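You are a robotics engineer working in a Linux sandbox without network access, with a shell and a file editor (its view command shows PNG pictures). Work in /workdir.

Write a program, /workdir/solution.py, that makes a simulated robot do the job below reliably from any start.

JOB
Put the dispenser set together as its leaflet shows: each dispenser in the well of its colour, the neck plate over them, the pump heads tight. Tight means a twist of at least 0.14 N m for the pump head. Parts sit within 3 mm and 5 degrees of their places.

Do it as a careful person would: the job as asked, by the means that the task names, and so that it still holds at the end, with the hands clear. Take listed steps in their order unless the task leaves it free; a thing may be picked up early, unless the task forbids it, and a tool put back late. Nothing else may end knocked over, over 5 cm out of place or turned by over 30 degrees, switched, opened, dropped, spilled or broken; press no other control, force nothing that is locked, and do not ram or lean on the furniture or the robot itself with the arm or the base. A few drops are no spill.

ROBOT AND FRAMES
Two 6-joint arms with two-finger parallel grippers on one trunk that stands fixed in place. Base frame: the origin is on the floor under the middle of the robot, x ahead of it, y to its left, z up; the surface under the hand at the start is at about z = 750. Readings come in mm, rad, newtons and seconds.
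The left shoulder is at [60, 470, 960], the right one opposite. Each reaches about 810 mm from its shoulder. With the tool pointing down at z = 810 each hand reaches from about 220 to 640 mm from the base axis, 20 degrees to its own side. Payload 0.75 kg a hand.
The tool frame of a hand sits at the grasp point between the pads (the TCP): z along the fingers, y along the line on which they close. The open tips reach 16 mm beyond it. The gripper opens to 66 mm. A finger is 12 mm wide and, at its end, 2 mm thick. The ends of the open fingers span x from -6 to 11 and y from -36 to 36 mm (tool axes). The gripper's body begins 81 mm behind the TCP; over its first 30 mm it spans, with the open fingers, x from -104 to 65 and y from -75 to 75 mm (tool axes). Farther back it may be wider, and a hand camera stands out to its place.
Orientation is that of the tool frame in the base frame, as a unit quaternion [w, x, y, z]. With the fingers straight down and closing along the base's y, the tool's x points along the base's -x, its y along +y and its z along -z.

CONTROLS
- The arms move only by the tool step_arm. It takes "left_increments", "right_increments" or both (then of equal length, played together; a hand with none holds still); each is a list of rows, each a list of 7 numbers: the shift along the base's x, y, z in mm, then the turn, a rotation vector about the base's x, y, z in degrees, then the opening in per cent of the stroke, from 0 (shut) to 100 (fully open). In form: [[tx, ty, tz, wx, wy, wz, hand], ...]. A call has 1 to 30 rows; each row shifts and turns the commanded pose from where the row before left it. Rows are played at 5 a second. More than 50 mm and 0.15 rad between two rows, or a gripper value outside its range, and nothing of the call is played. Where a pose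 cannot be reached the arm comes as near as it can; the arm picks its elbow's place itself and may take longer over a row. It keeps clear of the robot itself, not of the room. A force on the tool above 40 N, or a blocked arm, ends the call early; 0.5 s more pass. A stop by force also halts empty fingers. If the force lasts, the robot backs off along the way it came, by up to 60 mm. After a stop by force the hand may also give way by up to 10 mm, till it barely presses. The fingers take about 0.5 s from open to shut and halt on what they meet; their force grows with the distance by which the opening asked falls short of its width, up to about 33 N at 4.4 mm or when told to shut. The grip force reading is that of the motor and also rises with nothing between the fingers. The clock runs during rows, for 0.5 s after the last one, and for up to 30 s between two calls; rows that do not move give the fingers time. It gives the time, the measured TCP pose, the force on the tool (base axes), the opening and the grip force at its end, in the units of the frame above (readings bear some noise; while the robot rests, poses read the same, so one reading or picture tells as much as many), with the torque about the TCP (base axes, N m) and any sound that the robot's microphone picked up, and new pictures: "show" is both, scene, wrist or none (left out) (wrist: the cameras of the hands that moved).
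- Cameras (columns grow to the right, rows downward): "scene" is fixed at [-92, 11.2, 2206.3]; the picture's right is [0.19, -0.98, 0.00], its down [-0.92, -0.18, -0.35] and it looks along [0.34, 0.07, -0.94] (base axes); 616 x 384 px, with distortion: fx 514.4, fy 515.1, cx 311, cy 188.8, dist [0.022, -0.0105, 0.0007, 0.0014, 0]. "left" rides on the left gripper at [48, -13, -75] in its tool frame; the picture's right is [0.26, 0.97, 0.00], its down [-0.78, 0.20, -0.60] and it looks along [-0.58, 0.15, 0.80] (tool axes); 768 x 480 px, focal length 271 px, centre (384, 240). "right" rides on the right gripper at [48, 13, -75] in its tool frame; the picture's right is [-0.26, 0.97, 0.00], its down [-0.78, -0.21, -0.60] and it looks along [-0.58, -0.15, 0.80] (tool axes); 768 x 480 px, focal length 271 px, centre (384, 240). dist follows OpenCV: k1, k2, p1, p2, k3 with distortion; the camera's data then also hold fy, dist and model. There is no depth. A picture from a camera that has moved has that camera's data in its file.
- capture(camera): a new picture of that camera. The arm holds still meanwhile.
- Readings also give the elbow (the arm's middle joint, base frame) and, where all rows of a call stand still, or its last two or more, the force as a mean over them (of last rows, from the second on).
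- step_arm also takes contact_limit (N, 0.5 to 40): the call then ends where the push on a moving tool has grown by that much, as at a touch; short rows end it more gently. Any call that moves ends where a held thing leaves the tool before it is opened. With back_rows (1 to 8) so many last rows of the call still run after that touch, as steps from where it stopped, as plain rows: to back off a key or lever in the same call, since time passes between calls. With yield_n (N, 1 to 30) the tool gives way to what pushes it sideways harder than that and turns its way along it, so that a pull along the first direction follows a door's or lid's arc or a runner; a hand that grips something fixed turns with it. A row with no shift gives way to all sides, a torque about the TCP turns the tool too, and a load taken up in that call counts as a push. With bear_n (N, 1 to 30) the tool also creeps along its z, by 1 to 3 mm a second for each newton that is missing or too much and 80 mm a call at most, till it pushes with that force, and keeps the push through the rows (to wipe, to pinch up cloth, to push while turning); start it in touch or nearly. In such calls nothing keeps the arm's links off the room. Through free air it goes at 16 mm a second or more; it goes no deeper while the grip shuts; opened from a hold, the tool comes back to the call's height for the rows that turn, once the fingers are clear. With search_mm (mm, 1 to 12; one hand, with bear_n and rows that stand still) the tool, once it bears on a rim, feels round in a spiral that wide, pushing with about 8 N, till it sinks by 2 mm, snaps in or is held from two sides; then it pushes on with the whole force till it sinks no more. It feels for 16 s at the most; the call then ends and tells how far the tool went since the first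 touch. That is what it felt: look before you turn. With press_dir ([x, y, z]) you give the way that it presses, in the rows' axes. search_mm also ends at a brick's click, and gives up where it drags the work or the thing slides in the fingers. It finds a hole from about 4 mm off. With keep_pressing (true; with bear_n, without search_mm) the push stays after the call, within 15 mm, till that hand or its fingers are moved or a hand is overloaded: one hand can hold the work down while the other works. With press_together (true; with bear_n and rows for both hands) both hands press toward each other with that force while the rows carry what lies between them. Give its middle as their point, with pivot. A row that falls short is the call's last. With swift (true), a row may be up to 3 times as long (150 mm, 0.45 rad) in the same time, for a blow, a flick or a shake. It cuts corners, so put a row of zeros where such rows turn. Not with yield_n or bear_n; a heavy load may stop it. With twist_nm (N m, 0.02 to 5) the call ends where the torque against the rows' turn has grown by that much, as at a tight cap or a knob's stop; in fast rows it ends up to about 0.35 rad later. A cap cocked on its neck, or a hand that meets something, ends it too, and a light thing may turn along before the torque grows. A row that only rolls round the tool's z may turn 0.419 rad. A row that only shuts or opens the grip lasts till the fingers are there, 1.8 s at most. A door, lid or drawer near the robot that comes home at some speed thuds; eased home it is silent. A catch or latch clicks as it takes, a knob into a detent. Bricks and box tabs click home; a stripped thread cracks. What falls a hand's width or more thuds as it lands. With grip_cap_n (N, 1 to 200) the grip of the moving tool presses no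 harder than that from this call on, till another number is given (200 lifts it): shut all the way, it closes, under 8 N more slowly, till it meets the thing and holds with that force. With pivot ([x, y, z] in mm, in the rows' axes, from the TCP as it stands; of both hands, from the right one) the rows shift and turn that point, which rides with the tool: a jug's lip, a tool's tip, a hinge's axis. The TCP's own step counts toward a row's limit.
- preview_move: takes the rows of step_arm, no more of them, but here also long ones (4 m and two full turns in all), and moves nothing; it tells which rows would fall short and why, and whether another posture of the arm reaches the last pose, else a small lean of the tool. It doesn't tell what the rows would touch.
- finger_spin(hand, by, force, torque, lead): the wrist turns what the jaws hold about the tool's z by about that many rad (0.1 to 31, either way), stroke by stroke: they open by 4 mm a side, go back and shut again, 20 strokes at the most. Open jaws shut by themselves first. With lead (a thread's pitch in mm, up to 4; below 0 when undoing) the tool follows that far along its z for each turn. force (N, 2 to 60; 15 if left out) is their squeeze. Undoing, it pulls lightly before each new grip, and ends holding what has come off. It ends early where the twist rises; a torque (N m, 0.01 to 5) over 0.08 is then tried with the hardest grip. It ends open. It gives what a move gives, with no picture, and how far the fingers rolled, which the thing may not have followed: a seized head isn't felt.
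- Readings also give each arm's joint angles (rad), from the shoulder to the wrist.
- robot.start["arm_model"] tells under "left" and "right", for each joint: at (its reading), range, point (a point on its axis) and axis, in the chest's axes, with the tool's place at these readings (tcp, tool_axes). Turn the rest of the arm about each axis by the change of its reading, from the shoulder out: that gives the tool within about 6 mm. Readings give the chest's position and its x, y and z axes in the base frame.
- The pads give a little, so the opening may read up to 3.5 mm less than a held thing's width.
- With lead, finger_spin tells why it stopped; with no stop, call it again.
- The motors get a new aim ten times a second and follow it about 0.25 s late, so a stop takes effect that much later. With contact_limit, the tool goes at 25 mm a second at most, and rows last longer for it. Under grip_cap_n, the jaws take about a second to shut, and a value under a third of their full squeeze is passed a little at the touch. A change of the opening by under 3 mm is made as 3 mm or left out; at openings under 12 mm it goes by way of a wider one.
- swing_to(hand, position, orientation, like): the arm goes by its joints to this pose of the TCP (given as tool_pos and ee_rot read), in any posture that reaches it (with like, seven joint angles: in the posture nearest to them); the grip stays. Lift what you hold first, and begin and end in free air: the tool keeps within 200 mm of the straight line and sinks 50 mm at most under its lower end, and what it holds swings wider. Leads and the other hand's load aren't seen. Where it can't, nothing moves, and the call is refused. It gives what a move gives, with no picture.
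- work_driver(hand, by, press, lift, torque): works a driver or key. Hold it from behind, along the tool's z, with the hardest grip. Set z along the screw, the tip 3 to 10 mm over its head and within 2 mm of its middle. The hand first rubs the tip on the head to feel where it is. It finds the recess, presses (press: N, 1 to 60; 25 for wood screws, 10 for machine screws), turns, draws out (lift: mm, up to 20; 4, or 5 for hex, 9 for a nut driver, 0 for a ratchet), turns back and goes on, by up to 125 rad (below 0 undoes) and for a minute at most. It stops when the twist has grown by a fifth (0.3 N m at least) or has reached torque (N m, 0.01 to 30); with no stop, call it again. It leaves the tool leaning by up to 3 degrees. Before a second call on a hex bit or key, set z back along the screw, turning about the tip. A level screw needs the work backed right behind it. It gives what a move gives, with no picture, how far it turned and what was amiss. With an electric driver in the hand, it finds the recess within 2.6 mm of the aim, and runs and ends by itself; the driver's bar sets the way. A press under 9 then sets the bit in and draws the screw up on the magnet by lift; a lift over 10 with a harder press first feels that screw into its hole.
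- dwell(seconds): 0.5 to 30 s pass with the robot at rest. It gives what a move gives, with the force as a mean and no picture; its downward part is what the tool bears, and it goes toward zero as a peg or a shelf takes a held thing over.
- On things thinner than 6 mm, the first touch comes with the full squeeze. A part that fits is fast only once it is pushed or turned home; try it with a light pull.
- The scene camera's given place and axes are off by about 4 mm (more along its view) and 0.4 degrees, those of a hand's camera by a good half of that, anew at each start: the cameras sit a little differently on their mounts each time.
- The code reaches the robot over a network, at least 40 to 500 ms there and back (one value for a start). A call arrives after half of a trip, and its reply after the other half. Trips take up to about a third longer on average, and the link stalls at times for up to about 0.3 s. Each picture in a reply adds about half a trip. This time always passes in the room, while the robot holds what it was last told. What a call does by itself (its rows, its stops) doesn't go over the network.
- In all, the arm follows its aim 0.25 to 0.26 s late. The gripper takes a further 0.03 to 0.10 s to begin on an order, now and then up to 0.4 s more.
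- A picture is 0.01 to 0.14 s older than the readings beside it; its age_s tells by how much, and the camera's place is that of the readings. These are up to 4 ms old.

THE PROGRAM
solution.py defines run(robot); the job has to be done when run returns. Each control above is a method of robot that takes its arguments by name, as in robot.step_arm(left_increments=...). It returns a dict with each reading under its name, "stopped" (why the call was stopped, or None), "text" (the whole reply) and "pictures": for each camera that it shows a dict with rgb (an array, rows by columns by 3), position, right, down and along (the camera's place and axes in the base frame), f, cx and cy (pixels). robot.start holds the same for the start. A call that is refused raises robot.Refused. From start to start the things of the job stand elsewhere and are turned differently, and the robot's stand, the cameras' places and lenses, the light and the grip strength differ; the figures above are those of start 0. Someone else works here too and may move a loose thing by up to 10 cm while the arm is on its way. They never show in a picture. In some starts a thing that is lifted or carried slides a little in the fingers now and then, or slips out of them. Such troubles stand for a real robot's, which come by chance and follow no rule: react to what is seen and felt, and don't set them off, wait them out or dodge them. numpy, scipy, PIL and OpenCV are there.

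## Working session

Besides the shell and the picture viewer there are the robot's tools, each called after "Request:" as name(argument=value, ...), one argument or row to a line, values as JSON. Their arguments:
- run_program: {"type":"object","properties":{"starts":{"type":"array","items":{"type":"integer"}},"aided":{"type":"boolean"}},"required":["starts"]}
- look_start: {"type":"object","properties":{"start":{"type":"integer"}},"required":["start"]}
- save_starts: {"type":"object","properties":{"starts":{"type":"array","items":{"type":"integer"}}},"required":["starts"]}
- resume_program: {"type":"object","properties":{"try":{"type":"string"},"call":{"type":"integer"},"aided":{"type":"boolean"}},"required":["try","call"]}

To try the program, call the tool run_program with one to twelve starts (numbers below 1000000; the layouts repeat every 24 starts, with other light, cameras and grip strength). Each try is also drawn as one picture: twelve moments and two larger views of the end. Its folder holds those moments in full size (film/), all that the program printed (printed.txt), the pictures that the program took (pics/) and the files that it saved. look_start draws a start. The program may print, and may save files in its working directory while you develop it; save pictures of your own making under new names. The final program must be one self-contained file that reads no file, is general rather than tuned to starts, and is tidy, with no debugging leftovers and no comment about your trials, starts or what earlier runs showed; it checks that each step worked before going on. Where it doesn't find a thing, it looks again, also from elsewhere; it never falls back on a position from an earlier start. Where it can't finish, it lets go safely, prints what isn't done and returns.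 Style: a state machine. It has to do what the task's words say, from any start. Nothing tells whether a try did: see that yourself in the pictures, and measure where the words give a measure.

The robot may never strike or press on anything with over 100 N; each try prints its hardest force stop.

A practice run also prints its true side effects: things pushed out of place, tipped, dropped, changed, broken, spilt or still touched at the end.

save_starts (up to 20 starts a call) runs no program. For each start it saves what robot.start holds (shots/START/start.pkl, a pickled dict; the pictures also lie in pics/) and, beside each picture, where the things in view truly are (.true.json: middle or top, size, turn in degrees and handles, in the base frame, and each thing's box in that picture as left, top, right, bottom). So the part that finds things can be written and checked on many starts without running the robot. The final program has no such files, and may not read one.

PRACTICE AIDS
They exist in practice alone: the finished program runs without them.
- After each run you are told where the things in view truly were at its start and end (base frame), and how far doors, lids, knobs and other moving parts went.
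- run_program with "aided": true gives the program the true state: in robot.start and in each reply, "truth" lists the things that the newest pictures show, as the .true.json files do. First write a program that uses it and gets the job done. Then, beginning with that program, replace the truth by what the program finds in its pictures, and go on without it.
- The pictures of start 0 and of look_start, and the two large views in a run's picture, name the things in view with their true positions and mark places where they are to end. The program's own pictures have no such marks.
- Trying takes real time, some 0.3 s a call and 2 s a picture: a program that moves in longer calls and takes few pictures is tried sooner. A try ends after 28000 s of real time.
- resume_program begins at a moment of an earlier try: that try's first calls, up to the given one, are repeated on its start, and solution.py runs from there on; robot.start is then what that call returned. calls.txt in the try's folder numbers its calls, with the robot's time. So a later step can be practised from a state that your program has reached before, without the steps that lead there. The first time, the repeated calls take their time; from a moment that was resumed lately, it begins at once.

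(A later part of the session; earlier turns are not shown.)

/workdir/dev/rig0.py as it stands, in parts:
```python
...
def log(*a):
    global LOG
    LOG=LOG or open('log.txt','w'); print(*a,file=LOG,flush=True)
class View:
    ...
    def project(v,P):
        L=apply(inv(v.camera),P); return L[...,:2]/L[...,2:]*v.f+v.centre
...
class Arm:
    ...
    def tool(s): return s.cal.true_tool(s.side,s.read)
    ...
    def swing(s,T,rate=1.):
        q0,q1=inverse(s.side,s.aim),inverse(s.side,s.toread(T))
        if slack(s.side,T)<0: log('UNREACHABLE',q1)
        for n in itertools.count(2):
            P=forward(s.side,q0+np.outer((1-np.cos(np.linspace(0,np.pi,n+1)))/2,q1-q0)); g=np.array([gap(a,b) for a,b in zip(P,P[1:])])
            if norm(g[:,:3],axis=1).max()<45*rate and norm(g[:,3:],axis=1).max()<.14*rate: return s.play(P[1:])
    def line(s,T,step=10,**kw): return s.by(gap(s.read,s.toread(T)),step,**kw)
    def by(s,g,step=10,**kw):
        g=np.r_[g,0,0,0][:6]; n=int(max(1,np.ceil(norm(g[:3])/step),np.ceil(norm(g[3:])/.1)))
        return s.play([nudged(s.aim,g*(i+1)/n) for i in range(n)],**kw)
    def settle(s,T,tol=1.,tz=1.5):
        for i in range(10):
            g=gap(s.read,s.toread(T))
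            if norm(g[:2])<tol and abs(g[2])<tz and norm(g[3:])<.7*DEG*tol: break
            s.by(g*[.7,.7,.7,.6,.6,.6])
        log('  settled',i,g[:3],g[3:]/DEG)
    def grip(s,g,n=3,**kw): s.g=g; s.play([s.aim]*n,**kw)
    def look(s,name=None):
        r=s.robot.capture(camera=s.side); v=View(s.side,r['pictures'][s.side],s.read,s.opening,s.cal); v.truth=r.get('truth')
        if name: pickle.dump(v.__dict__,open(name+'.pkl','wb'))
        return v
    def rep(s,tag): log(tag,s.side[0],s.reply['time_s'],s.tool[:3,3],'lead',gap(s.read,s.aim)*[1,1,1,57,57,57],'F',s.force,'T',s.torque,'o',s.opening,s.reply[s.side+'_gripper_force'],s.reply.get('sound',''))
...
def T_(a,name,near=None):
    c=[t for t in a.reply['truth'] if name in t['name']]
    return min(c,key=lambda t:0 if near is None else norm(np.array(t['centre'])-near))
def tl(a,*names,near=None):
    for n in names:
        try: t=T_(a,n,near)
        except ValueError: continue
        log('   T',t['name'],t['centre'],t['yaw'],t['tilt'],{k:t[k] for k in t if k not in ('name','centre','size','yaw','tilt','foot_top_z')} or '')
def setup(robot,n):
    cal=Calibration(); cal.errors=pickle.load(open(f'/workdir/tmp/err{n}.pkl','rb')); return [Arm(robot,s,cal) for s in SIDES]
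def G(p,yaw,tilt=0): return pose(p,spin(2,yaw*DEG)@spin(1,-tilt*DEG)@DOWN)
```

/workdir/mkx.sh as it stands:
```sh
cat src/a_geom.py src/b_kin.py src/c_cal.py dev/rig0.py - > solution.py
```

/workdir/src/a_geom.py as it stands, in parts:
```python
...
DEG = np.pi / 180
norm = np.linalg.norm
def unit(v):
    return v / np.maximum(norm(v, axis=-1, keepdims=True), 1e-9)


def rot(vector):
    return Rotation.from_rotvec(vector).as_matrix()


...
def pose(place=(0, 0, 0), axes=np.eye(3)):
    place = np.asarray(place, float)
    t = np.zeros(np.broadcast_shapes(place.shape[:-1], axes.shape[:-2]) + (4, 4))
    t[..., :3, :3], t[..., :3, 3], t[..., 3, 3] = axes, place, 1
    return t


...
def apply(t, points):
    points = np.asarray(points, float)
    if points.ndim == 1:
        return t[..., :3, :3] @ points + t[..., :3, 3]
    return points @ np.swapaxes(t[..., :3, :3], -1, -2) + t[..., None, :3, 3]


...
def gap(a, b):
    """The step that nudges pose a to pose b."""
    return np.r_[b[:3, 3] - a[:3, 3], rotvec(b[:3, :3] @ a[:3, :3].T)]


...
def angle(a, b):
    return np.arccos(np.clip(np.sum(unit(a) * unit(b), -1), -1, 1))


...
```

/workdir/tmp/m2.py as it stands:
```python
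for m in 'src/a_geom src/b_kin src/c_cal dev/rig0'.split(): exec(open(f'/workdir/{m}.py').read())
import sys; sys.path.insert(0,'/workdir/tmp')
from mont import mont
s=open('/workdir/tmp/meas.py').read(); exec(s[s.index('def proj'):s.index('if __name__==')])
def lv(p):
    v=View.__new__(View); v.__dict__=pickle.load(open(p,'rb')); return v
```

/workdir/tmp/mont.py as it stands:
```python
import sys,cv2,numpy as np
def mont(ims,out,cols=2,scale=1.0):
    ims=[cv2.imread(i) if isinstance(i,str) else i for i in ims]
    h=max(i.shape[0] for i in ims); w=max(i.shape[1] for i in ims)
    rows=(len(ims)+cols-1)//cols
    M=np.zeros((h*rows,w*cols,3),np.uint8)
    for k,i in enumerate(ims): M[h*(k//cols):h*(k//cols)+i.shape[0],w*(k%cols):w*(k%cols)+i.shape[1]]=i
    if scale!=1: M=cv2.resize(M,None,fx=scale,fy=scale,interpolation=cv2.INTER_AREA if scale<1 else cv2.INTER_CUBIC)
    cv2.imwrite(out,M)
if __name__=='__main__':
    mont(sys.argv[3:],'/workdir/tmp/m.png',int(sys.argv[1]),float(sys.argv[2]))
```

```bash
cd /workdir; D=$(ls -d runs/*/ | tail -1); cat ${D}log.txt; tail -3 $D/calls.txt; python3 tmp/mont.py 4 .6 $(ls $D/pics/*.png | tail -5|head -4)
```

```text
  settled 9 [ 0.61 -0.69 -2.09] [-0.08  0.    0.17]
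in r 198.1 [392.83 -19.89 950.57] lead [ 3.01 -1.    2.74  0.28 -0.37 -0.37] F [-0.2  2.2  0.8] T [-0.03 -0.01 -0.16] o 27.9 33.4 
   T pump head [396.0, -15.0, 933.0] 145.0 6 
in r 199.3 [392.97 -20.04 944.33] lead [ 2.91 -0.9  -0.96  0.14 -0.22 -0.18] F [0.2 2.2 1.1] T [-0.03 -0.02 -0.12] o 27.9 32.8 
   T pump head [396.0, -15.0, 927.0] 145.0 6 
in r 200.6 [394.02 -18.72 941.61] lead [ 2.01 -2.3  -8.16  0.12  0.45 -0.75] F [-0.5 -0.6  7.2] T [-0.08  0.11  0.05] o 27.9 33.6 
   T pump head [397.0, -14.0, 924.0] 145.0 6 
in r 201.8 [397.94 -18.76 940.57] lead [ -1.79  -2.4  -17.06  -0.6    1.57  -0.55] F [ 1.  -3.5 13.5] T [0.   0.15 0.06] o 27.5 33.4 
   T pump head [400.0, -14.0, 923.0] 143.0 9 
in r 203.1 [403.79 -20.39 937.45] lead [ -7.59  -0.9  -23.86  -1.77   2.19  -0.12] F [ 2.3 -1.9 17.5] T [0.13 0.17 0.01] o 27.4 32.8 
   T pump head [405.0, -16.0, 921.0] 141.0 17 
in r 204.3 [402.34 -21.95 915.12] lead [ -6.19   0.7  -11.36  -0.49   1.     0.09] F [ 3.6 -0.5  9. ] T [0.03 0.05 0.04] o 26.5 32.7 
   T pump head [396.0, -17.0, 904.0] 135.0 44 
   T pump head [320.0, 19.0, 775.0] 174.0 99 
UNREACHABLE [ 0.94  0.99  0.2  -0.03  1.95  1.54]
  settled 3 [-0.4  -0.71 -0.02] [-0.1  -0.19  0.06]
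   T pump head [320.0, 19.0, 775.0] 174.0 99 
   T dispenser caddy [398.0, -17.0, 779.0] -88.0 0 
143 217.3 s step_arm
144 217.5 s capture
145 217.7 s capture
```

View /workdir/tmp/m.png

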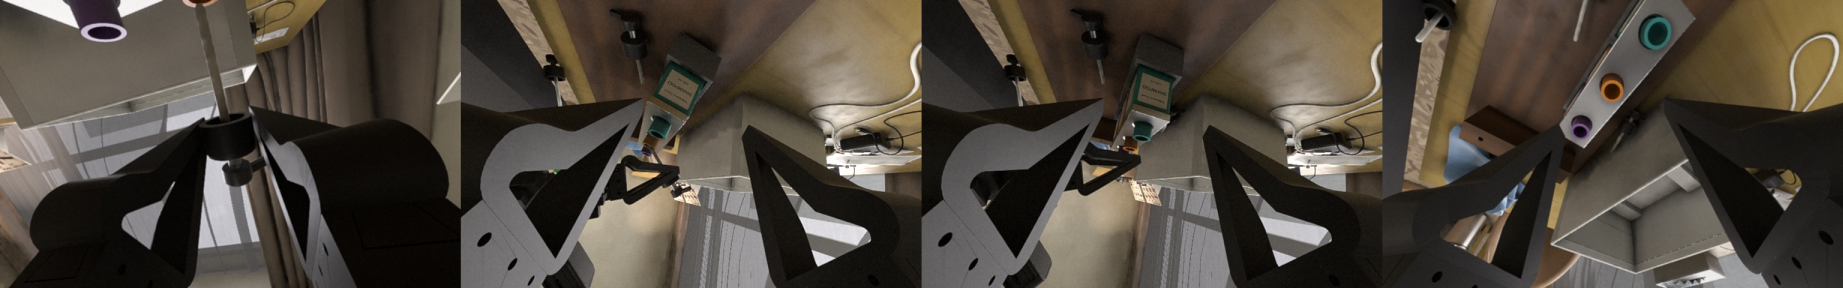

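```bash
cd /workdir; python3 - <<'E'
exec(open('/workdir/tmp/m2.py').read())
v=lv('runs/010_start18/p2.pkl'); w=lv('runs/010_start18/p3.pkl')
for s in (95,100,105,110,115):
    P=apply(v.camera,unit(np.r_[(np.array([345,13])-v.centre)/v.f,1])*s); print(P,norm(P-[396,5,930]),w.project(P))
print(v.project(np.array([[398,-17,878.],[400,-75,878],[396,5,930]])))
im=w.rgb[200:340,300:420,::-1]; mont([im,v.rgb[:140,250:370,::-1]],'tmp/m.png',2,4)
E
```

```text
[390.81   5.12 887.25] 43.0626589074998 [342.25 248.59]
[395.34   4.68 885.17] 44.84044390033989 [348.05 247.52]
[399.86   4.23 883.08] 47.08437348181853 [353.71 246.49]
[404.38   3.79 881.  ] 49.731388912549214 [359.25 245.47]
[408.9    3.35 878.91] 52.72081050370035 [364.67 244.48]
[[271.03  13.89]
 [117.67  74.36]
 [384.54 171.74]]
```

View /workdir/tmp/m.png

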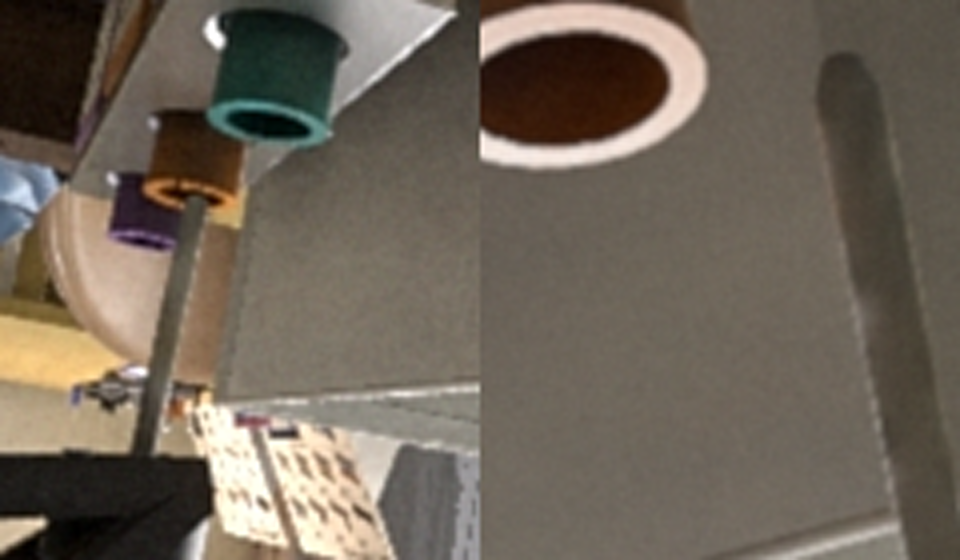

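```bash
cd /workdir; sh mkx.sh <<'E'
def run(robot):
    L,R=setup(robot,18); N=np.array([398,-17,890.])
    tip=np.array([398.,7,884]); ax=unit(np.array([394,3.5,946])-tip); Q=rot(np.cross(ax,Z))
    T=pose([398,-17,884],Q)@pose(-tip)@R.tool; R.line(T); R.settle(T,1,3); R.look('p2'); L.look('p3')
    for i in range(7):
        R.by(-Z*10,4,contact_limit=14); R.rep('in'); tl(R,'pump',near=N)
        if R.force[2]>8: break
    L.look('p3'); R.grip(66,4); tl(R,'pump',near=N); L.look('p4'); R.by(-R.tool[:3,2]*70); R.by(Z*60)
    T=G([398,-17,960],55-90); R.swing(G([380,-50,960],55-90)); R.settle(G([398,-17,935],-35),2,2); R.look('p5'); L.look(); tl(R,'pump','caddy',near=N)
E
```

```text
(no output)
```

Request:
resume_program(
  try="runs/010_start18",
  call=116,
  aided=true,
)

```text
start 18: the program ran to its end; ended at 215 s after 26 calls; force stops 0; side effects: disp pump2 is still touched; picture: runs/012_start18/film.png
truly, at the start (base frame, mm): dispenser caddy middle [397.0, 0.0, 779.0], turned -90.0 degrees; shampoo dispenser middle [314.0, 128.0, 814.0], turned 97.0 degrees; shower gel dispenser middle [254.0, 230.0, 814.0], turned -154.0 degrees; body lotion dispenser middle [393.0, 225.0, 814.0], turned -123.0 degrees; neck plate middle [280.0, -30.0, 762.0], turned -93.0 degrees; pump head middle [319.0, 39.0, 774.0], turned 169.0 degrees; pump head middle [236.0, -169.0, 770.0], turned 138.0 degrees; pump head middle [235.0, -110.0, 765.0], turned -113.0 degrees; work board middle [352.0, 0.0, 785.0], turned -90.0 degrees; white box middle [612.0, -150.0, 825.0], turned -93.0 degrees; blue towel middle [337.0, -412.0, 771.0], its own corners [[343.0, -367.0, 753.0], [411.0, -479.0, 753.0], [342.0, -530.0, 758.0], [234.0, -327.0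, 754.0]], 29% lying open
truly, at the end (base frame, mm): dispenser caddy middle [398.0, -17.0, 779.0], turned -88.0 degrees; shampoo dispenser middle [396.0, 41.0, 822.0], turned 92.0 degrees; shower gel dispenser middle [397.0, -18.0, 822.0], turned -178.0 degrees; body lotion dispenser middle [400.0, -75.0, 822.0], turned -88.0 degrees; neck plate middle [398.0, -18.0, 858.0], turned -88.0 degrees; pump head middle [320.0, 19.0, 775.0], turned 174.0 degrees; pump head middle [400.0, -14.0, 871.0], turned 143.0 degrees; pump head middle [194.0, -121.0, 777.0], turned -147.0 degrees; work board middle [353.0, -19.0, 785.0], turned -88.0 degrees; white box middle [612.0, -150.0, 825.0], turned -93.0 degrees; thick USB cable middle [720.0, 66.0, 759.0]; dispenser set leaflet middle [532.0, 485.0, 883.0], turned -90.0 degrees; camera base middle [784.0, -44.0, 760.0], turned -128.0 degrees; blue towel middle [337.0, -412.0, 771.0], its own corners [[343.0, -367.0, 753.0], [411.0, -479.0, 753.0], [342.0, -530.0, 758.0], [234.0, -327.0, 754.0]], 29% lying open; battery charger plug middle [789.0, 49.0, 755.0], turned 100.0 degrees
```

```bash
cd /workdir; D=$(ls -d runs/*/ | tail -1); cat ${D}log.txt; tail -3 $D/calls.txt; python3 tmp/mont.py 3 .7 $(ls $D/pics/*.png | tail -4|head -3)
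```

```text
  settled 5 [-0.53  0.75 -1.29] [-0.31  0.07  0.08]
in r 194.1 [396.55 -18.97 951.08] lead [ 0.61  1.46  3.65  0.48 -0.29  0.04] F [0.6 0.4 1. ] T [-0.03  0.07 -0.14] o 27.9 33.4 
   T pump head [399.0, -15.0, 933.0] 145.0 6 
in r 195.3 [397.13 -18.12 945.35] lead [ 0.11  0.56 -0.55  0.06 -0.11  0.04] F [0.1 1.4 2. ] T [-0.03 -0.02 -0.15] o 27.9 33.2 
   T pump head [400.0, -14.0, 927.0] 145.0 6 
in r 196.6 [396.6  -18.26 935.56] lead [ 0.71  0.66 -0.65  0.03 -0.21 -0.12] F [0.7 0.5 1.5] T [ 0.   -0.05 -0.1 ] o 27.9 33.1 
   T pump head [399.0, -15.0, 917.0] 145.0 6 
in r 197.8 [396.47 -18.52 926.06] lead [ 0.91  0.86 -1.05 -0.03 -0.05 -0.03] F [0.2 1.2 1.6] T [-0.04  0.01 -0.17] o 27.9 32.5 
   T pump head [399.0, -15.0, 908.0] 145.0 6 
in r 199.1 [396.32 -18.85 915.96] lead [ 1.11  1.16 -0.85  0.06 -0.11  0.04] F [-0.5  0.8  1.4] T [-0.05  0.03 -0.17] o 27.9 32.8 
   T pump head [399.0, -15.0, 898.0] 145.0 6 
in r 200.3 [396.59 -18.99 906.26] lead [ 0.91  1.26 -1.05  0.06 -0.11  0.04] F [0.3 0.7 3.2] T [-0.02  0.01 -0.14] o 27.9 32.7 
   T pump head [399.0, -15.0, 888.0] 145.0 6 
in r 201.6 [396.65 -19.02 896.76] lead [ 0.91  1.26 -1.45  0.06 -0.11  0.04] F [0.2 0.2 2.3] T [-0.01  0.01 -0.12] o 27.9 33.4 
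   T pump head [399.0, -15.0, 878.0] 145.0 6 
   T pump head [400.0, -14.0, 871.0] 143.0 10 
  settled 3 [-0.95  0.95  0.17] [ 0.06 -0.03  0.05]
   T pump head [400.0, -14.0, 871.0] 143.0 10 
   T dispenser caddy [398.0, -17.0, 779.0] -88.0 0 
140 214.7 s step_arm
141 214.8 s capture
142 215.0 s capture
```

View /workdir/tmp/m.png

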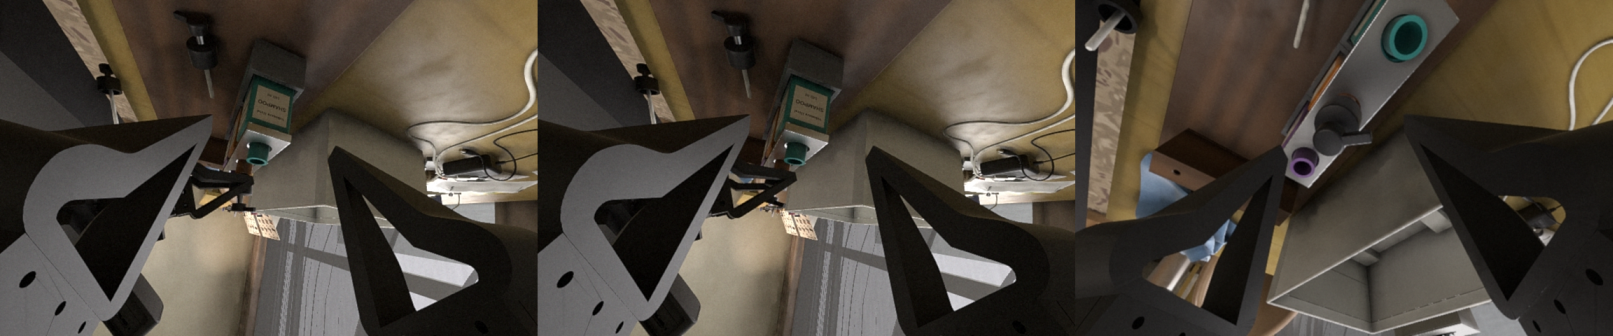

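```bash
cd /workdir
sh mkx.sh <<'E'
def run(robot):
    L,R=setup(robot,18); N=np.array([398,-17,890.])
    def st(tag):
        p,c,b=T_(R,'pump',N),T_(R,'caddy'),T_(R,'shower'); log(tag,R.tool[:3,3].round(1),'F',R.force,'T',R.torque,'lag',round(gap(R.read,R.aim)[5]/DEG,1),'o',R.opening,'P',*p['centre'],p['yaw'],p['tilt'],'C',*c['centre'][:2],c['yaw'],'B',b['yaw'],{k:R.reply[k] for k in R.reply if 'soun' in k or 'hear' in k})
    T=G([396,-19,895],53+90); R.swing(G([396,-19,935],53)); T=G([396,-19,893],53); R.line(T); R.settle(T); st('pre'); R.grip(0,5); st('grip')
    for k in range(5):
        for i in range(3 if k==0 else 6):
            R.by([0,0,0,0,0,-30*DEG],bear_n=4); st('turn')
        R.grip(66,4); st('open'); R.by([0,0,0,0,0,np.pi]); R.grip(0,5); st('grip')
    log(R.reply['text']); R.look()
E
```

```text
(no output)
```

Request:
resume_program(
  try="runs/012_start18",
  call=140,
  aided=true,
)

```text
start 18: the program ran to its end; ended at 342 s after 61 calls; force stops 0; side effects: disp pump2 is still touched; picture: runs/013_start18/film.png
truly, at the start (base frame, mm): dispenser caddy middle [397.0, 0.0, 779.0], turned -90.0 degrees; shampoo dispenser middle [314.0, 128.0, 814.0], turned 97.0 degrees; shower gel dispenser middle [254.0, 230.0, 814.0], turned -154.0 degrees; body lotion dispenser middle [393.0, 225.0, 814.0], turned -123.0 degrees; neck plate middle [280.0, -30.0, 762.0], turned -93.0 degrees; pump head middle [319.0, 39.0, 774.0], turned 169.0 degrees; pump head middle [236.0, -169.0, 770.0], turned 138.0 degrees; pump head middle [235.0, -110.0, 765.0], turned -113.0 degrees; work board middle [352.0, 0.0, 785.0], turned -90.0 degrees; white box middle [612.0, -150.0, 825.0], turned -93.0 degrees; blue towel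 middle [337.0, -412.0, 771.0], its own corners [[343.0, -367.0, 753.0], [411.0, -479.0, 753.0], [342.0, -530.0, 758.0], [234.0, -327.0, 754.0]], 29% lying open
truly, at the end (base frame, mm): dispenser caddy middle [346.0, -135.0, 790.0], turned -125.0 degrees; shampoo dispenser middle [399.0, -102.0, 825.0], turned 55.0 degrees; shower gel dispenser middle [366.0, -149.0, 825.0], turned 145.0 degrees; body lotion dispenser middle [333.0, -196.0, 825.0], turned -125.0 degrees; pump head middle [282.0, 44.0, 771.0], turned 106.0 degrees; pump head middle [191.0, -115.0, 777.0], turned -165.0 degrees; work board middle [347.0, -43.0, 785.0], turned -88.0 degrees; white box middle [628.0, -160.0, 825.0], turned -95.0 degrees; thick USB cable middle [720.0, 66.0, 759.0]; dispenser set leaflet middle [532.0, 485.0, 883.0], turned -90.0 degrees; battery charger plug middle [789.0, 49.0, 755.0], turned 100.0 degrees; camera base middle [792.0, -45.0, 760.0], turned -123.0 degrees; blue towel middle [337.0, -412.0, 771.0], its own corners [[343.0, -367.0, 753.0], [411.0, -479.0, 753.0], [342.0, -530.0, 758.0], [235.0, -331.0, 754.0]], 28% lying open; battery charger cord middle [821.0, 102.0, 761.0]; thick USB cable USB-A plug middle [836.0, 10.0, 784.0], turned -44.0 degrees; battery charger middle [843.0, 19.0, 765.0], turned 178.0 degrees
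```

```bash
cd /workdir; D=$(ls -d runs/*/ | tail -1); grep -v -e '^left_' -e '^right_' -e '^chest' ${D}log.txt | sed 's/\.0\b//g; s/{}//'
```

```text
  settled 9 [ 0.37 -0.54 -1.62] [-0.53  0.44  0.01]
pre [394.5 -19.4 896.5] F [-5.3 -6.2 -2. ] T [ 0.04 -0.12  0.  ] lag 0.2 o 66 P 400 -14 871 143 10 C 398 -17 -88 B -178 
grip [396.5 -19.5 900. ] F [-7.3 -8.7 -0.5] T [ 0.08 -0.15  0.01] lag -0 o 28.1 P 400 -12 875 138 7 C 398 -17 -88 B -178 
turn [396.5 -18.2 889.7] F [-7.  -9.2  5.4] T [0.05 0.03 0.04] lag -0.4 o 27.9 P 403 -15 865 107 6 C 398 -17 -88 B -178 
turn [396.3 -16.6 889.5] F [-1.  -1.7  7.6] T [-0.15  0.12  0.  ] lag -0.6 o 27.9 P 403 -18 864 77 4 C 398 -17 -88 B -178 
turn [396.6 -15.2 889.5] F [-5.5 -6.5  5. ] T [ 0.13 -0.04  0.04] lag -0.7 o 27.9 P 401 -21 864 47 4 C 398 -17 -88 B -178 
open [396.4 -15.1 889.4] F [1.6 2.1 0.6] T [-0.01 -0.04  0.  ] lag -0.6 o 65.8 P 401 -20 863 48 0 C 398 -17 -88 B -178 
grip [400.4 -22.9 877.4] F [-4.5 -5.  -0.2] T [ 0.13 -0.02 -0.57] lag 3.3 o 48.8 P 399 -17 863 70 0 C 395 -15 -66 B -157 
turn [401.6 -21.7 872.3] F [4.6 3.7 7.8] T [-0.18  0.2   0.21] lag -0.9 o 41.7 P 399 -16 863 70 0 C 395 -15 -66 B -156 
turn [395.6 -17.1 872.7] F [-0.2 -2.6  4.6] T [ 0.03 -0.08  0.75] lag -5.2 o 45.7 P 396 -17 863 63 0 C 392 -15 -72 B -163 
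turn [378.9  -7.4 874. ] F [-8.9 -7.   7.9] T [0.15 0.21 0.8 ] lag -6.8 o 45.6 P 379 -9 864 34 4 C 372 -4 -101 B 168 
turn [395.1 -15.1 872. ] F [-4.7 -6.2  6.8] T [ 0.13 -0.07  0.59] lag -4.2 o 44.5 P 396 -17 863 0 0 C 396 -12 -136 B 134 
turn [390.2  -9.2 872. ] F [-3.8 -3.9  4.8] T [ 0.19 -0.06  1.12] lag -8.4 o 44.5 P 390 -12 863 -25 0 C 391 -8 -161 B 109 
turn [387.8  -8.  872.6] F [-7.  -8.6  7.4] T [ 0.35 -0.28  1.08] lag -8 o 44.9 P 386 -11 863 -55 0 C 389 -9 169 B 79 
open [398.1 -17.6 866.3] F [-1.7 -2.7  0.3] T [0.08 0.04 0.01] lag -0 o 66 P 386 -12 863 -55 0 C 389 -9 169 B 79 
grip [399.9 -21.4 858.7] F [-7.8 -8.3  1.1] T [ 0.27 -0.09 -0.49] lag 3.1 o 53 P 409 -33 863 67 1 C 404 -32 -70 B -159 
turn [398.6 -11.8 857.7] F [7.5 9.6 5.3] T [ 0.08 -0.03  0.39] lag -2.8 o 44.7 P 408 -34 863 64 0 C 404 -32 -70 B -162 
turn [392.5 -11.4 856.4] F [0.5 0.7 5.4] T [-0.09  0.03  1.  ] lag -7.3 o 44.7 P 396 -36 863 54 0 C 393 -33 -81 B -173 
turn [383.1  -4.8 856.8] F [-7.6 -6.9  4.2] T [ 0.19 -0.24  1.06] lag -8.6 o 45.1 P 375 -31 863 30 0 C 372 -27 -104 B 164 
turn [386.9  -6.1 856.8] F [-5.2 -3.7  4. ] T [ 0.33 -0.18  0.88] lag -7.5 o 45.1 P 366 -26 863 0 1 C 366 -21 -135 B 134 
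turn [383.2  -0.9 856.8] F [-4.2 -0.4  6.4] T [ 0.46 -0.14  0.93] lag -8.2 o 45.1 P 355 -9 864 -29 1 C 358 -5 -164 B 105 
turn [382.4   1.  856.8] F [-4.8 -2.   4.7] T [ 0.62 -0.5   1.2 ] lag -10 o 45.2 P 353 6 864 -56 1 C 358 8 169 B 77 
open [388.5  -6.8 852. ] F [1.4 5.7 3.2] T [-0.04  0.12  0.07] lag -1.8 o 66 P 354 5 863 -56 0 C 358 7 169 B 78 
grip [385.3  -6.1 844.6] F [-2.   3.5  1. ] T [-0.01 -0.12  0.06] lag -1.8 o 0 P 382 -105 866 21 9 C 370 -93 -115 B 155 
turn [391.6  -3.  838.8] F [2.6 9.7 3.8] T [-0.35  0.17  0.14] lag -2.3 o 0 P 373 -106 864 17 3 C 372 -98 -120 B 151 
turn [391.9  -1.7 837.5] F [0.7 7.3 5.2] T [-0.35  0.16  0.1 ] lag -2.1 o 0 P 368 -109 864 19 2 C 367 -101 -117 B 153 
turn [396.1  -4.5 836.3] F [1.8 4.6 4.9] T [-0.33  0.25  0.27] lag -3.2 o 0 P 364 -113 864 20 2 C 363 -106 -116 B 154 
turn [402.1  -7.9 836.2] F [4.  5.2 6.7] T [-0.39  0.43  0.14] lag -1.6 o 0 P 358 -117 864 22 2 C 358 -110 -114 B 156 
turn [405.9 -14.1 836.5] F [0.7 0.5 6.7] T [-0.2   0.32 -0.02] lag 0.1 o 0 P 352 -116 865 22 4 C 356 -110 -114 B 156 
turn [407.2 -18.  830.8] F [ 1.4 -0.6  3.8] T [-0.19  0.19  0.12] lag -0.6 o 0 P 353 -116 865 22 3 C 356 -110 -114 B 156 
open [402.9 -10.7 833. ] F [ 7.1 11.3  1.6] T [-0.31  0.29 -0.14] lag -0.5 o 64.9 P 338 -133 864 30 2 C 337 -126 -106 B 164 
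grip [397.7 -18.7 818.1] F [-3.5 -3.9 -0.5] T [ 0.07 -0.16 -0.02] lag 0.1 o 0 P 344 -138 863 24 0 C 342 -134 -112 B 158 
turn [399.6 -15.6 809.2] F [-1.8 -1.5  1.4] T [ 0.03 -0.05  0.03] lag -0.2 o 0 P 344 -138 863 24 0 C 342 -134 -112 B 158 
turn [404.3 -18.1 795.6] F [-0.9 -5.5  6.2] T [-0.39  0.47  0.16] lag -1 o 0 P 344 -138 863 24 0 C 342 -134 -112 B 158 
turn [413.7 -26.2 796.6] F [ -2.5 -10.4   6.6] T [0.05 0.4  0.25] lag -0.4 o 0 P 337 -135 865 24 4 C 341 -133 -112 B 158 
turn [396.6 -15.1 787.4] F [-0.7  1.1  2.2] T [-0.19 -0.13  0.1 ] lag -1.1 o 0 P 344 -138 863 24 0 C 342 -134 -112 B 158 
turn [406.2 -16.9 785.8] F [ 0.5 -4.   5. ] T [-0.38  0.45  0.27] lag -1.6 o 0 P 336 -135 865 24 4 C 340 -133 -112 B 158 
turn [411.3 -24.6 789.4] F [-3.5 -9.8  7.8] T [0.08 0.42 0.34] lag -1.6 o 0 P 317 -126 867 25 15 C 336 -131 -112 B 158 
open [416.5 -27.4 789.8] F [2.  1.7 0.3] T [-0.18  0.09  0.07] lag -1.5 o 65.5 P 322 -134 867 25 10 C 334 -136 -111 B 159 
grip [398.9 -17.6 780.1] F [-0.3  0.3 -0.4] T [-0.08  0.11 -0.01] lag 0.2 o 0 P 385 -167 858 16 34 C 346 -135 -125 B 145 
time_s: 342
right joints allow a turn about the tool's z of: [4.538, -1.396]
stops so far: 1, the hardest at 40 N
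```

```bash
cd /workdir; sh mkx.sh <<'E'
def run(robot):
    L,R=setup(robot,18); N=np.array([398,-17,890.])
    def st(tag):
        p,c,b=T_(R,'pump',N),T_(R,'caddy'),T_(R,'shower'); log(tag,R.tool[:3,3].round(1),'Fz',R.force[2],'T',R.torque[2],'lag',round(gap(R.read,R.aim)[5]/DEG,1),'o',R.opening,'P',*p['centre'],p['yaw'],p['tilt'],'C',*c['centre'][:2],c['yaw'],'B',b['yaw'],{k:R.reply[k] for k in R.reply if 'soun' in k or 'hear' in k}); return c['yaw']
    R.swing(G([395,-19,935],53)); T=G([395,-19,890],53); R.line(T); R.settle(T); st('pre'); R.grip(0,5); st('grip'); R.by(-Z*8,3); st('down')
    for k in range(6):
        for i in range(2 if k==0 else 4):
            R.by([0,0,0,0,0,-45*DEG])
            if abs(st('turn')+88)>15: return
        R.grip(66,4); st('open'); R.by([0,0,0,0,0,np.pi]); R.settle(G([395,-19,884],143),1.5,2); R.grip(0,5); st('grip')
        if abs(R.opening-29)>3: break
E
```

```text
(no output)
```

Request:
resume_program(
  try="runs/012_start18",
  call=140,
  aided=true,
)

```text
start 18: the program ran to its end; ended at 356 s after 65 calls; force stops 0; side effects: disp pump1 is still touched; disp pump2 is still touched; picture: runs/014_start18/film.png
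truly, at the start (base frame, mm): dispenser caddy middle [397.0, 0.0, 779.0], turned -90.0 degrees; shampoo dispenser middle [314.0, 128.0, 814.0], turned 97.0 degrees; shower gel dispenser middle [254.0, 230.0, 814.0], turned -154.0 degrees; body lotion dispenser middle [393.0, 225.0, 814.0], turned -123.0 degrees; neck plate middle [280.0, -30.0, 762.0], turned -93.0 degrees; pump head middle [319.0, 39.0, 774.0], turned 169.0 degrees; pump head middle [236.0, -169.0, 770.0], turned 138.0 degrees; pump head middle [235.0, -110.0, 765.0], turned -113.0 degrees; work board middle [352.0, 0.0, 785.0], turned -90.0 degrees; white box middle [612.0, -150.0, 825.0], turned -93.0 degrees; blue towel middle [337.0, -412.0, 771.0], its own corners [[343.0, -367.0, 753.0], [411.0, -479.0, 753.0], [342.0, -530.0, 758.0], [234.0, -327.0, 754.0]], 29% lying open
truly, at the end (base frame, mm): dispenser caddy middle [393.0, -17.0, 779.0], turned -80.0 degrees; shampoo dispenser middle [383.0, 40.0, 822.0], turned 100.0 degrees; shower gel dispenser middle [392.0, -18.0, 822.0], turned -170.0 degrees; body lotion dispenser middle [403.0, -74.0, 822.0], turned -80.0 degrees; neck plate middle [393.0, -18.0, 858.0], turned -80.0 degrees; pump head middle [320.0, 19.0, 775.0], turned 174.0 degrees; pump head middle [389.0, -15.0, 857.0], turned -131.0 degrees; pump head middle [192.0, -116.0, 777.0], turned -161.0 degrees; work board middle [353.0, -19.0, 785.0], turned -88.0 degrees; white box middle [612.0, -150.0, 825.0], turned -93.0 degrees; thick USB cable middle [720.0, 66.0, 759.0]; dispenser set leaflet middle [532.0, 485.0, 883.0], turned -90.0 degrees; camera base middle [784.0, -44.0, 760.0], turned -128.0 degrees; blue towel middle [337.0, -412.0, 771.0], its own corners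 [[343.0, -367.0, 753.0], [411.0, -479.0, 753.0], [342.0, -530.0, 758.0], [234.0, -327.0, 754.0]], 29% lying open; battery charger plug middle [789.0, 49.0, 755.0], turned 100.0 degrees
```

```bash
cd /workdir; D=$(ls -d runs/*/ | tail -1); grep -v -e '^left_' -e '^right_' -e '^chest' ${D}log.txt | sed 's/\.0\b//g; s/{}//'
```

```text
  settled 6 [ 0.76 -0.16 -0.21] [ 0.1  -0.01 -0.11]
pre [394.2 -18.8 890.2] Fz -1.3 T 0.03 lag 0.1 o 66 P 400 -14 871 143 10 C 398 -17 -88 B -178 
grip [395.4 -19.  890.4] Fz -0.2 T 0 lag 0.2 o 28.1 P 400 -12 872 137 9 C 398 -17 -88 B -178 
down [396.7 -18.5 887.6] Fz 1.3 T 0 lag 0.3 o 27.9 P 401 -12 869 137 8 C 398 -17 -88 B -178 
turn [394.2 -17.5 897. ] Fz -1.8 T 0.06 lag -0.5 o 27.9 P 402 -17 878 93 8 C 398 -17 -88 B -178 
turn [392.1 -13.9 898.6] Fz -1.7 T 0.02 lag -0.7 o 27.9 P 397 -21 880 48 8 C 398 -17 -88 B -178 
open [394.2 -15.2 898.3] Fz -0.2 T 0 lag -0.4 o 66 P 397 -20 872 47 12 C 398 -17 -88 B -178 
  settled 3 [ 0.12  0.41 -0.11] [-0.05 -0.11 -0.03]
grip [395.  -19.2 883. ] Fz 0.7 T -0.01 lag 0.1 o 26.2 P 396 -21 872 46 12 C 398 -17 -88 B -178 
turn [394.9 -18.5 884.3] Fz 0.4 T 0.04 lag -0.3 o 26.2 P 393 -22 873 1 11 C 398 -17 -88 B -178 
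turn [394.1 -18.4 884.4] Fz 1.8 T 0.05 lag -0.4 o 25.8 P 391 -20 873 -45 8 C 398 -17 -88 B -178 
turn [393.9 -18.7 882.2] Fz -0.4 T 0.02 lag -0.3 o 25.7 P 390 -19 872 -93 7 C 398 -17 -88 B -178 
turn [395.7 -16.6 880.8] Fz 3.2 T 0.02 lag -0.6 o 25.3 P 393 -15 870 -139 6 C 398 -17 -88 B -178 
open [394.4 -17.7 881.3] Fz 2.5 T 0.02 lag -0.2 o 65.5 P 395 -13 863 -139 0 C 398 -17 -88 B -178 
  settled 5 [ 0.32 -1.19 -1.51] [-0.41  0.24 -0.55]
grip [395.1 -18.  885.6] Fz 0.1 T -0.01 lag 0.1 o 28.4 P 389 -15 863 -131 0 C 393 -17 -80 B -169 
turn [394.4 -18.6 896.1] Fz -3.5 T 0.04 lag -0.4 o 28.4 P 392 -14 874 -175 1 C 393 -17 -80 B -171 
turn [392.9 -16.1 895.5] Fz -3.5 T 0.03 lag -0.8 o 28.4 P 394 -13 873 140 1 C 393 -17 -80 B -171 
turn [392.1 -14.8 896.7] Fz -3.7 T 0.03 lag -1 o 28.4 P 395 -15 874 95 2 C 393 -17 -80 B -170 
turn [395.5 -14.1 891.6] Fz -1.6 T 0.06 lag -1 o 28.6 P 396 -18 869 49 2 C 393 -17 -80 B -170 
open [395.4 -14.  891.6] Fz 0.8 T -0.01 lag -0.9 o 65.5 P 396 -21 862 49 0 C 393 -17 -80 B -170 
  settled 0 [ 0.12 -1.09 -0.11] [-0.09  0.14  0.33]
grip [394.9 -18.  884.1] Fz -0.1 T -0.01 lag 0 o 28.4 P 396 -21 862 49 0 C 393 -17 -80 B -170 
turn [394.  -18.2 895.8] Fz -3.2 T 0.07 lag -0.3 o 28.4 P 393 -23 873 4 1 C 393 -17 -80 B -171 
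turn [392.9 -16.5 896. ] Fz -3.7 T 0.07 lag -0.8 o 28.4 P 388 -20 873 -40 1 C 393 -17 -80 B -171 
turn [391.9 -14.7 896.6] Fz -5.7 T 0.06 lag -1.1 o 28.4 P 386 -16 874 -85 2 C 393 -17 -80 B -170 
turn [394.9 -14.6 888.1] Fz -1.7 T 0.08 lag -0.8 o 28.6 P 389 -12 865 -131 2 C 393 -17 -80 B -170 
open [394.  -17.7 886.9] Fz -1.5 T 0.03 lag -0.3 o 65.6 P 389 -15 860 -131 0 C 393 -17 -80 B -170 
  settled 1 [ 0.32 -0.49  0.09] [ 0.02  0.1  -0.03]
grip [394.9 -18.5 884. ] Fz 0.2 T -0.05 lag -0.1 o 28.2 P 389 -15 860 -131 0 C 393 -17 -80 B -170 
turn [394.3 -18.8 894.9] Fz -2.8 T -0.01 lag -0.3 o 28.2 P 392 -13 871 -176 1 C 393 -17 -80 B -171 
turn [392.5 -17.6 895.2] Fz -3.9 T -0.01 lag -0.8 o 28.2 P 394 -14 871 139 1 C 393 -17 -80 B -171 
turn [391.3 -14.8 895.9] Fz -5.4 T 0.07 lag -1.3 o 28.2 P 395 -15 872 94 2 C 393 -17 -80 B -170 
turn [396.  -15.5 888.7] Fz -0.1 T 0.05 lag -0.8 o 28.7 P 397 -20 864 47 1 C 393 -17 -80 B -170 
open [394.8 -18.5 884.4] Fz 0.6 T 0.01 lag -0.1 o 65.6 P 396 -21 859 47 0 C 393 -17 -80 B -170 
  settled 0 [ 0.32 -0.69 -0.81] [-0.02  0.36  0.18]
grip [394.9 -18.5 884.8] Fz -0.4 T 0.04 lag 0 o 28.2 P 396 -21 859 47 0 C 393 -17 -80 B -170 
turn [394.3 -19.2 895.2] Fz -3.1 T 0.06 lag -0.2 o 28.1 P 392 -23 869 2 1 C 393 -17 -80 B -171 
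turn [392.2 -17.5 895.9] Fz -5.4 T 0.04 lag -0.8 o 28.1 P 388 -21 870 -43 1 C 393 -17 -80 B -171 
turn [391.5 -15.5 895.9] Fz -0.6 T 0.05 lag -1.1 o 27.9 P 386 -16 870 -89 2 C 393 -17 -80 B -170 
turn [393.2 -13.5 892.1] Fz 2.7 T 0.37 lag -2.9 o 28.1 P 388 -12 865 -132 2 C 393 -17 -80 B -170 
open [395.6 -18.3 889.2] Fz 0.1 T 0.02 lag -0.3 o 66 P 389 -15 857 -131 0 C 393 -17 -80 B -170 
  settled 0 [ 0.02 -0.09 -0.61] [-0.02  0.36  0.18]
grip [394.8 -18.8 884.7] Fz 0.2 T 0 lag 0.3 o 28.4 P 389 -15 857 -131 0 C 393 -17 -80 B -170 
```

```bash
cd /workdir
tail -14 runs/014_start18/calls.txt | tr '\n' ';'
sh mkx.sh <<'E'
def run(robot):
    L,R=setup(robot,18); N=np.array([398,-17,890.])
    def st(tag):
        p,c,b=T_(R,'pump',N),T_(R,'caddy'),T_(R,'shower'); log(tag,int(R.tool[2,3]),'T',R.torque[2],'lag',round(gap(R.read,R.aim)[5]/DEG,1),'P',p['centre'][2],p['yaw'],p['tilt'],'C',c['yaw'],'B',b['yaw'],b['centre'][2],{k:R.reply[k] for k in R.reply if 'soun' in k or 'hear' in k}); return c['yaw']
    def roll(a,**kw): R.by(np.r_[0,0,0,R.aim[:3,2]*a*DEG],**kw)
    R.by(Z*40); R.swing(G([393,-18,925],143)); T=G([393,-18,884],143); R.line(T); R.settle(T); R.grip(0,5); st('grip'); roll(135); st(135)
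    for a in range(141,260,6):
        roll(6)
        if abs(st(a)+80)>12: break
    R.grip(50,4); st('open'); R.look()
E
```

```text
192 321.7 s step_arm;193 324.0 s step_arm;194 325.6 s step_arm;195 332.3 s step_arm;196 333.3 s step_arm;197 335.2 s step_arm;198 337.4 s step_arm;199 339.8 s step_arm;200 342.2 s step_arm;201 344.6 s step_arm;202 346.2 s step_arm;203 352.9 s step_arm;204 354.0 s step_arm;205 356.0 s step_arm;
```

Request:
resume_program(
  try="runs/014_start18",
  call=196,
  aided=true,
)

```text
start 18: the program ran to its end; ended at 372 s after 32 calls; force stops 0; side effects: disp pump1 is still touched; disp pump2 is still touched; picture: runs/015_start18/film.png
truly, at the start (base frame, mm): dispenser caddy middle [397.0, 0.0, 779.0], turned -90.0 degrees; shampoo dispenser middle [314.0, 128.0, 814.0], turned 97.0 degrees; shower gel dispenser middle [254.0, 230.0, 814.0], turned -154.0 degrees; body lotion dispenser middle [393.0, 225.0, 814.0], turned -123.0 degrees; neck plate middle [280.0, -30.0, 762.0], turned -93.0 degrees; pump head middle [319.0, 39.0, 774.0], turned 169.0 degrees; pump head middle [236.0, -169.0, 770.0], turned 138.0 degrees; pump head middle [235.0, -110.0, 765.0], turned -113.0 degrees; work board middle [352.0, 0.0, 785.0], turned -90.0 degrees; white box middle [612.0, -150.0, 825.0], turned -93.0 degrees; blue towel middle [337.0, -412.0, 771.0], its own corners [[343.0, -367.0, 753.0], [411.0, -479.0, 753.0], [342.0, -530.0, 758.0], [234.0, -327.0, 754.0]], 29% lying open
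truly, at the end (base frame, mm): dispenser caddy middle [374.0, -21.0, 779.0], turned -96.0 degrees; shampoo dispenser middle [380.0, 37.0, 822.0], turned 84.0 degrees; shower gel dispenser middle [375.0, -22.0, 822.0], turned 174.0 degrees; body lotion dispenser middle [369.0, -78.0, 822.0], turned -95.0 degrees; neck plate middle [375.0, -21.0, 858.0], turned -95.0 degrees; pump head middle [319.0, 19.0, 775.0], turned 174.0 degrees; pump head middle [373.0, -18.0, 858.0], turned -147.0 degrees; pump head middle [191.0, -115.0, 777.0], turned -162.0 degrees; work board middle [353.0, -20.0, 785.0], turned -88.0 degrees; white box middle [612.0, -150.0, 825.0], turned -93.0 degrees; thick USB cable middle [720.0, 66.0, 759.0]; dispenser set leaflet middle [532.0, 485.0, 883.0], turned -90.0 degrees; blue towel middle [337.0, -412.0, 771.0], its own corners [[343.0, -367.0, 753.0], [411.0, -479.0, 753.0], [342.0, -530.0, 758.0], [234.0, -327.0, 754.0]], 29% lying open; camera base middle [784.0, -44.0, 760.0], turned -128.0 degrees; battery charger plug middle [789.0, 49.0, 755.0], turned 100.0 degrees
```

```bash
cd /workdir; D=$(ls -d runs/*/ | tail -1); cat ${D}log.txt | sed 's/\.0\b//g; s/{}//'
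```

```text
  settled 6 [-0.08  0.1   0.79] [0.13 0.07 0.33]
grip 881 T 0.04 lag 0 P 859 47 1 C -80 B -170 822 
135 882 T 0.15 lag -1.6 P 859 -93 3 C -80 B -170 823 
141 882 T 0.11 lag -0.8 P 858 -100 2 C -80 B -170 823 
147 882 T 0.2 lag -1.3 P 858 -106 2 C -80 B -170 823 
153 882 T 0.22 lag -1.5 P 858 -111 2 C -80 B -170 823 
159 882 T 0.28 lag -1.8 P 858 -117 2 C -80 B -170 823 
165 882 T 0.26 lag -2 P 858 -122 2 C -80 B -170 823 
171 882 T 0.33 lag -2.3 P 858 -128 2 C -80 B -170 823 
177 882 T 0.42 lag -2.6 P 858 -132 2 C -80 B -170 823 
183 882 T 0.35 lag -2.4 P 858 -132 1 C -80 B -171 823 
189 881 T 0.2 lag -1.2 P 857 -132 0 C -80 B -171 822 
195 881 T 0.26 lag -2.1 P 857 -131 0 C -80 B -170 822 
201 881 T 0.27 lag -1.8 P 857 -131 0 C -80 B -170 822 
207 881 T 0.1 lag -1.5 P 858 -131 1 C -80 B -170 822 
213 882 T 0.29 lag -2.4 P 858 -131 2 C -80 B -170 823 
219 882 T 0.45 lag -3.7 P 858 -134 1 C -82 B -173 823 
225 881 T 0.56 lag -4.4 P 857 -137 0 C -84 B -176 822 
231 881 T 0.51 lag -3.9 P 858 -136 1 C -84 B -174 822 
237 881 T 0.83 lag -5.8 P 857 -138 0 C -85 B -176 822 
243 881 T 1.05 lag -7.4 P 858 -141 1 C -89 B -180 822 
249 881 T 0.78 lag -6 P 858 -148 2 C -96 B 173 823 
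open 879 T -0.03 lag -0.1 P 858 -147 1 C -96 B 174 822 
```

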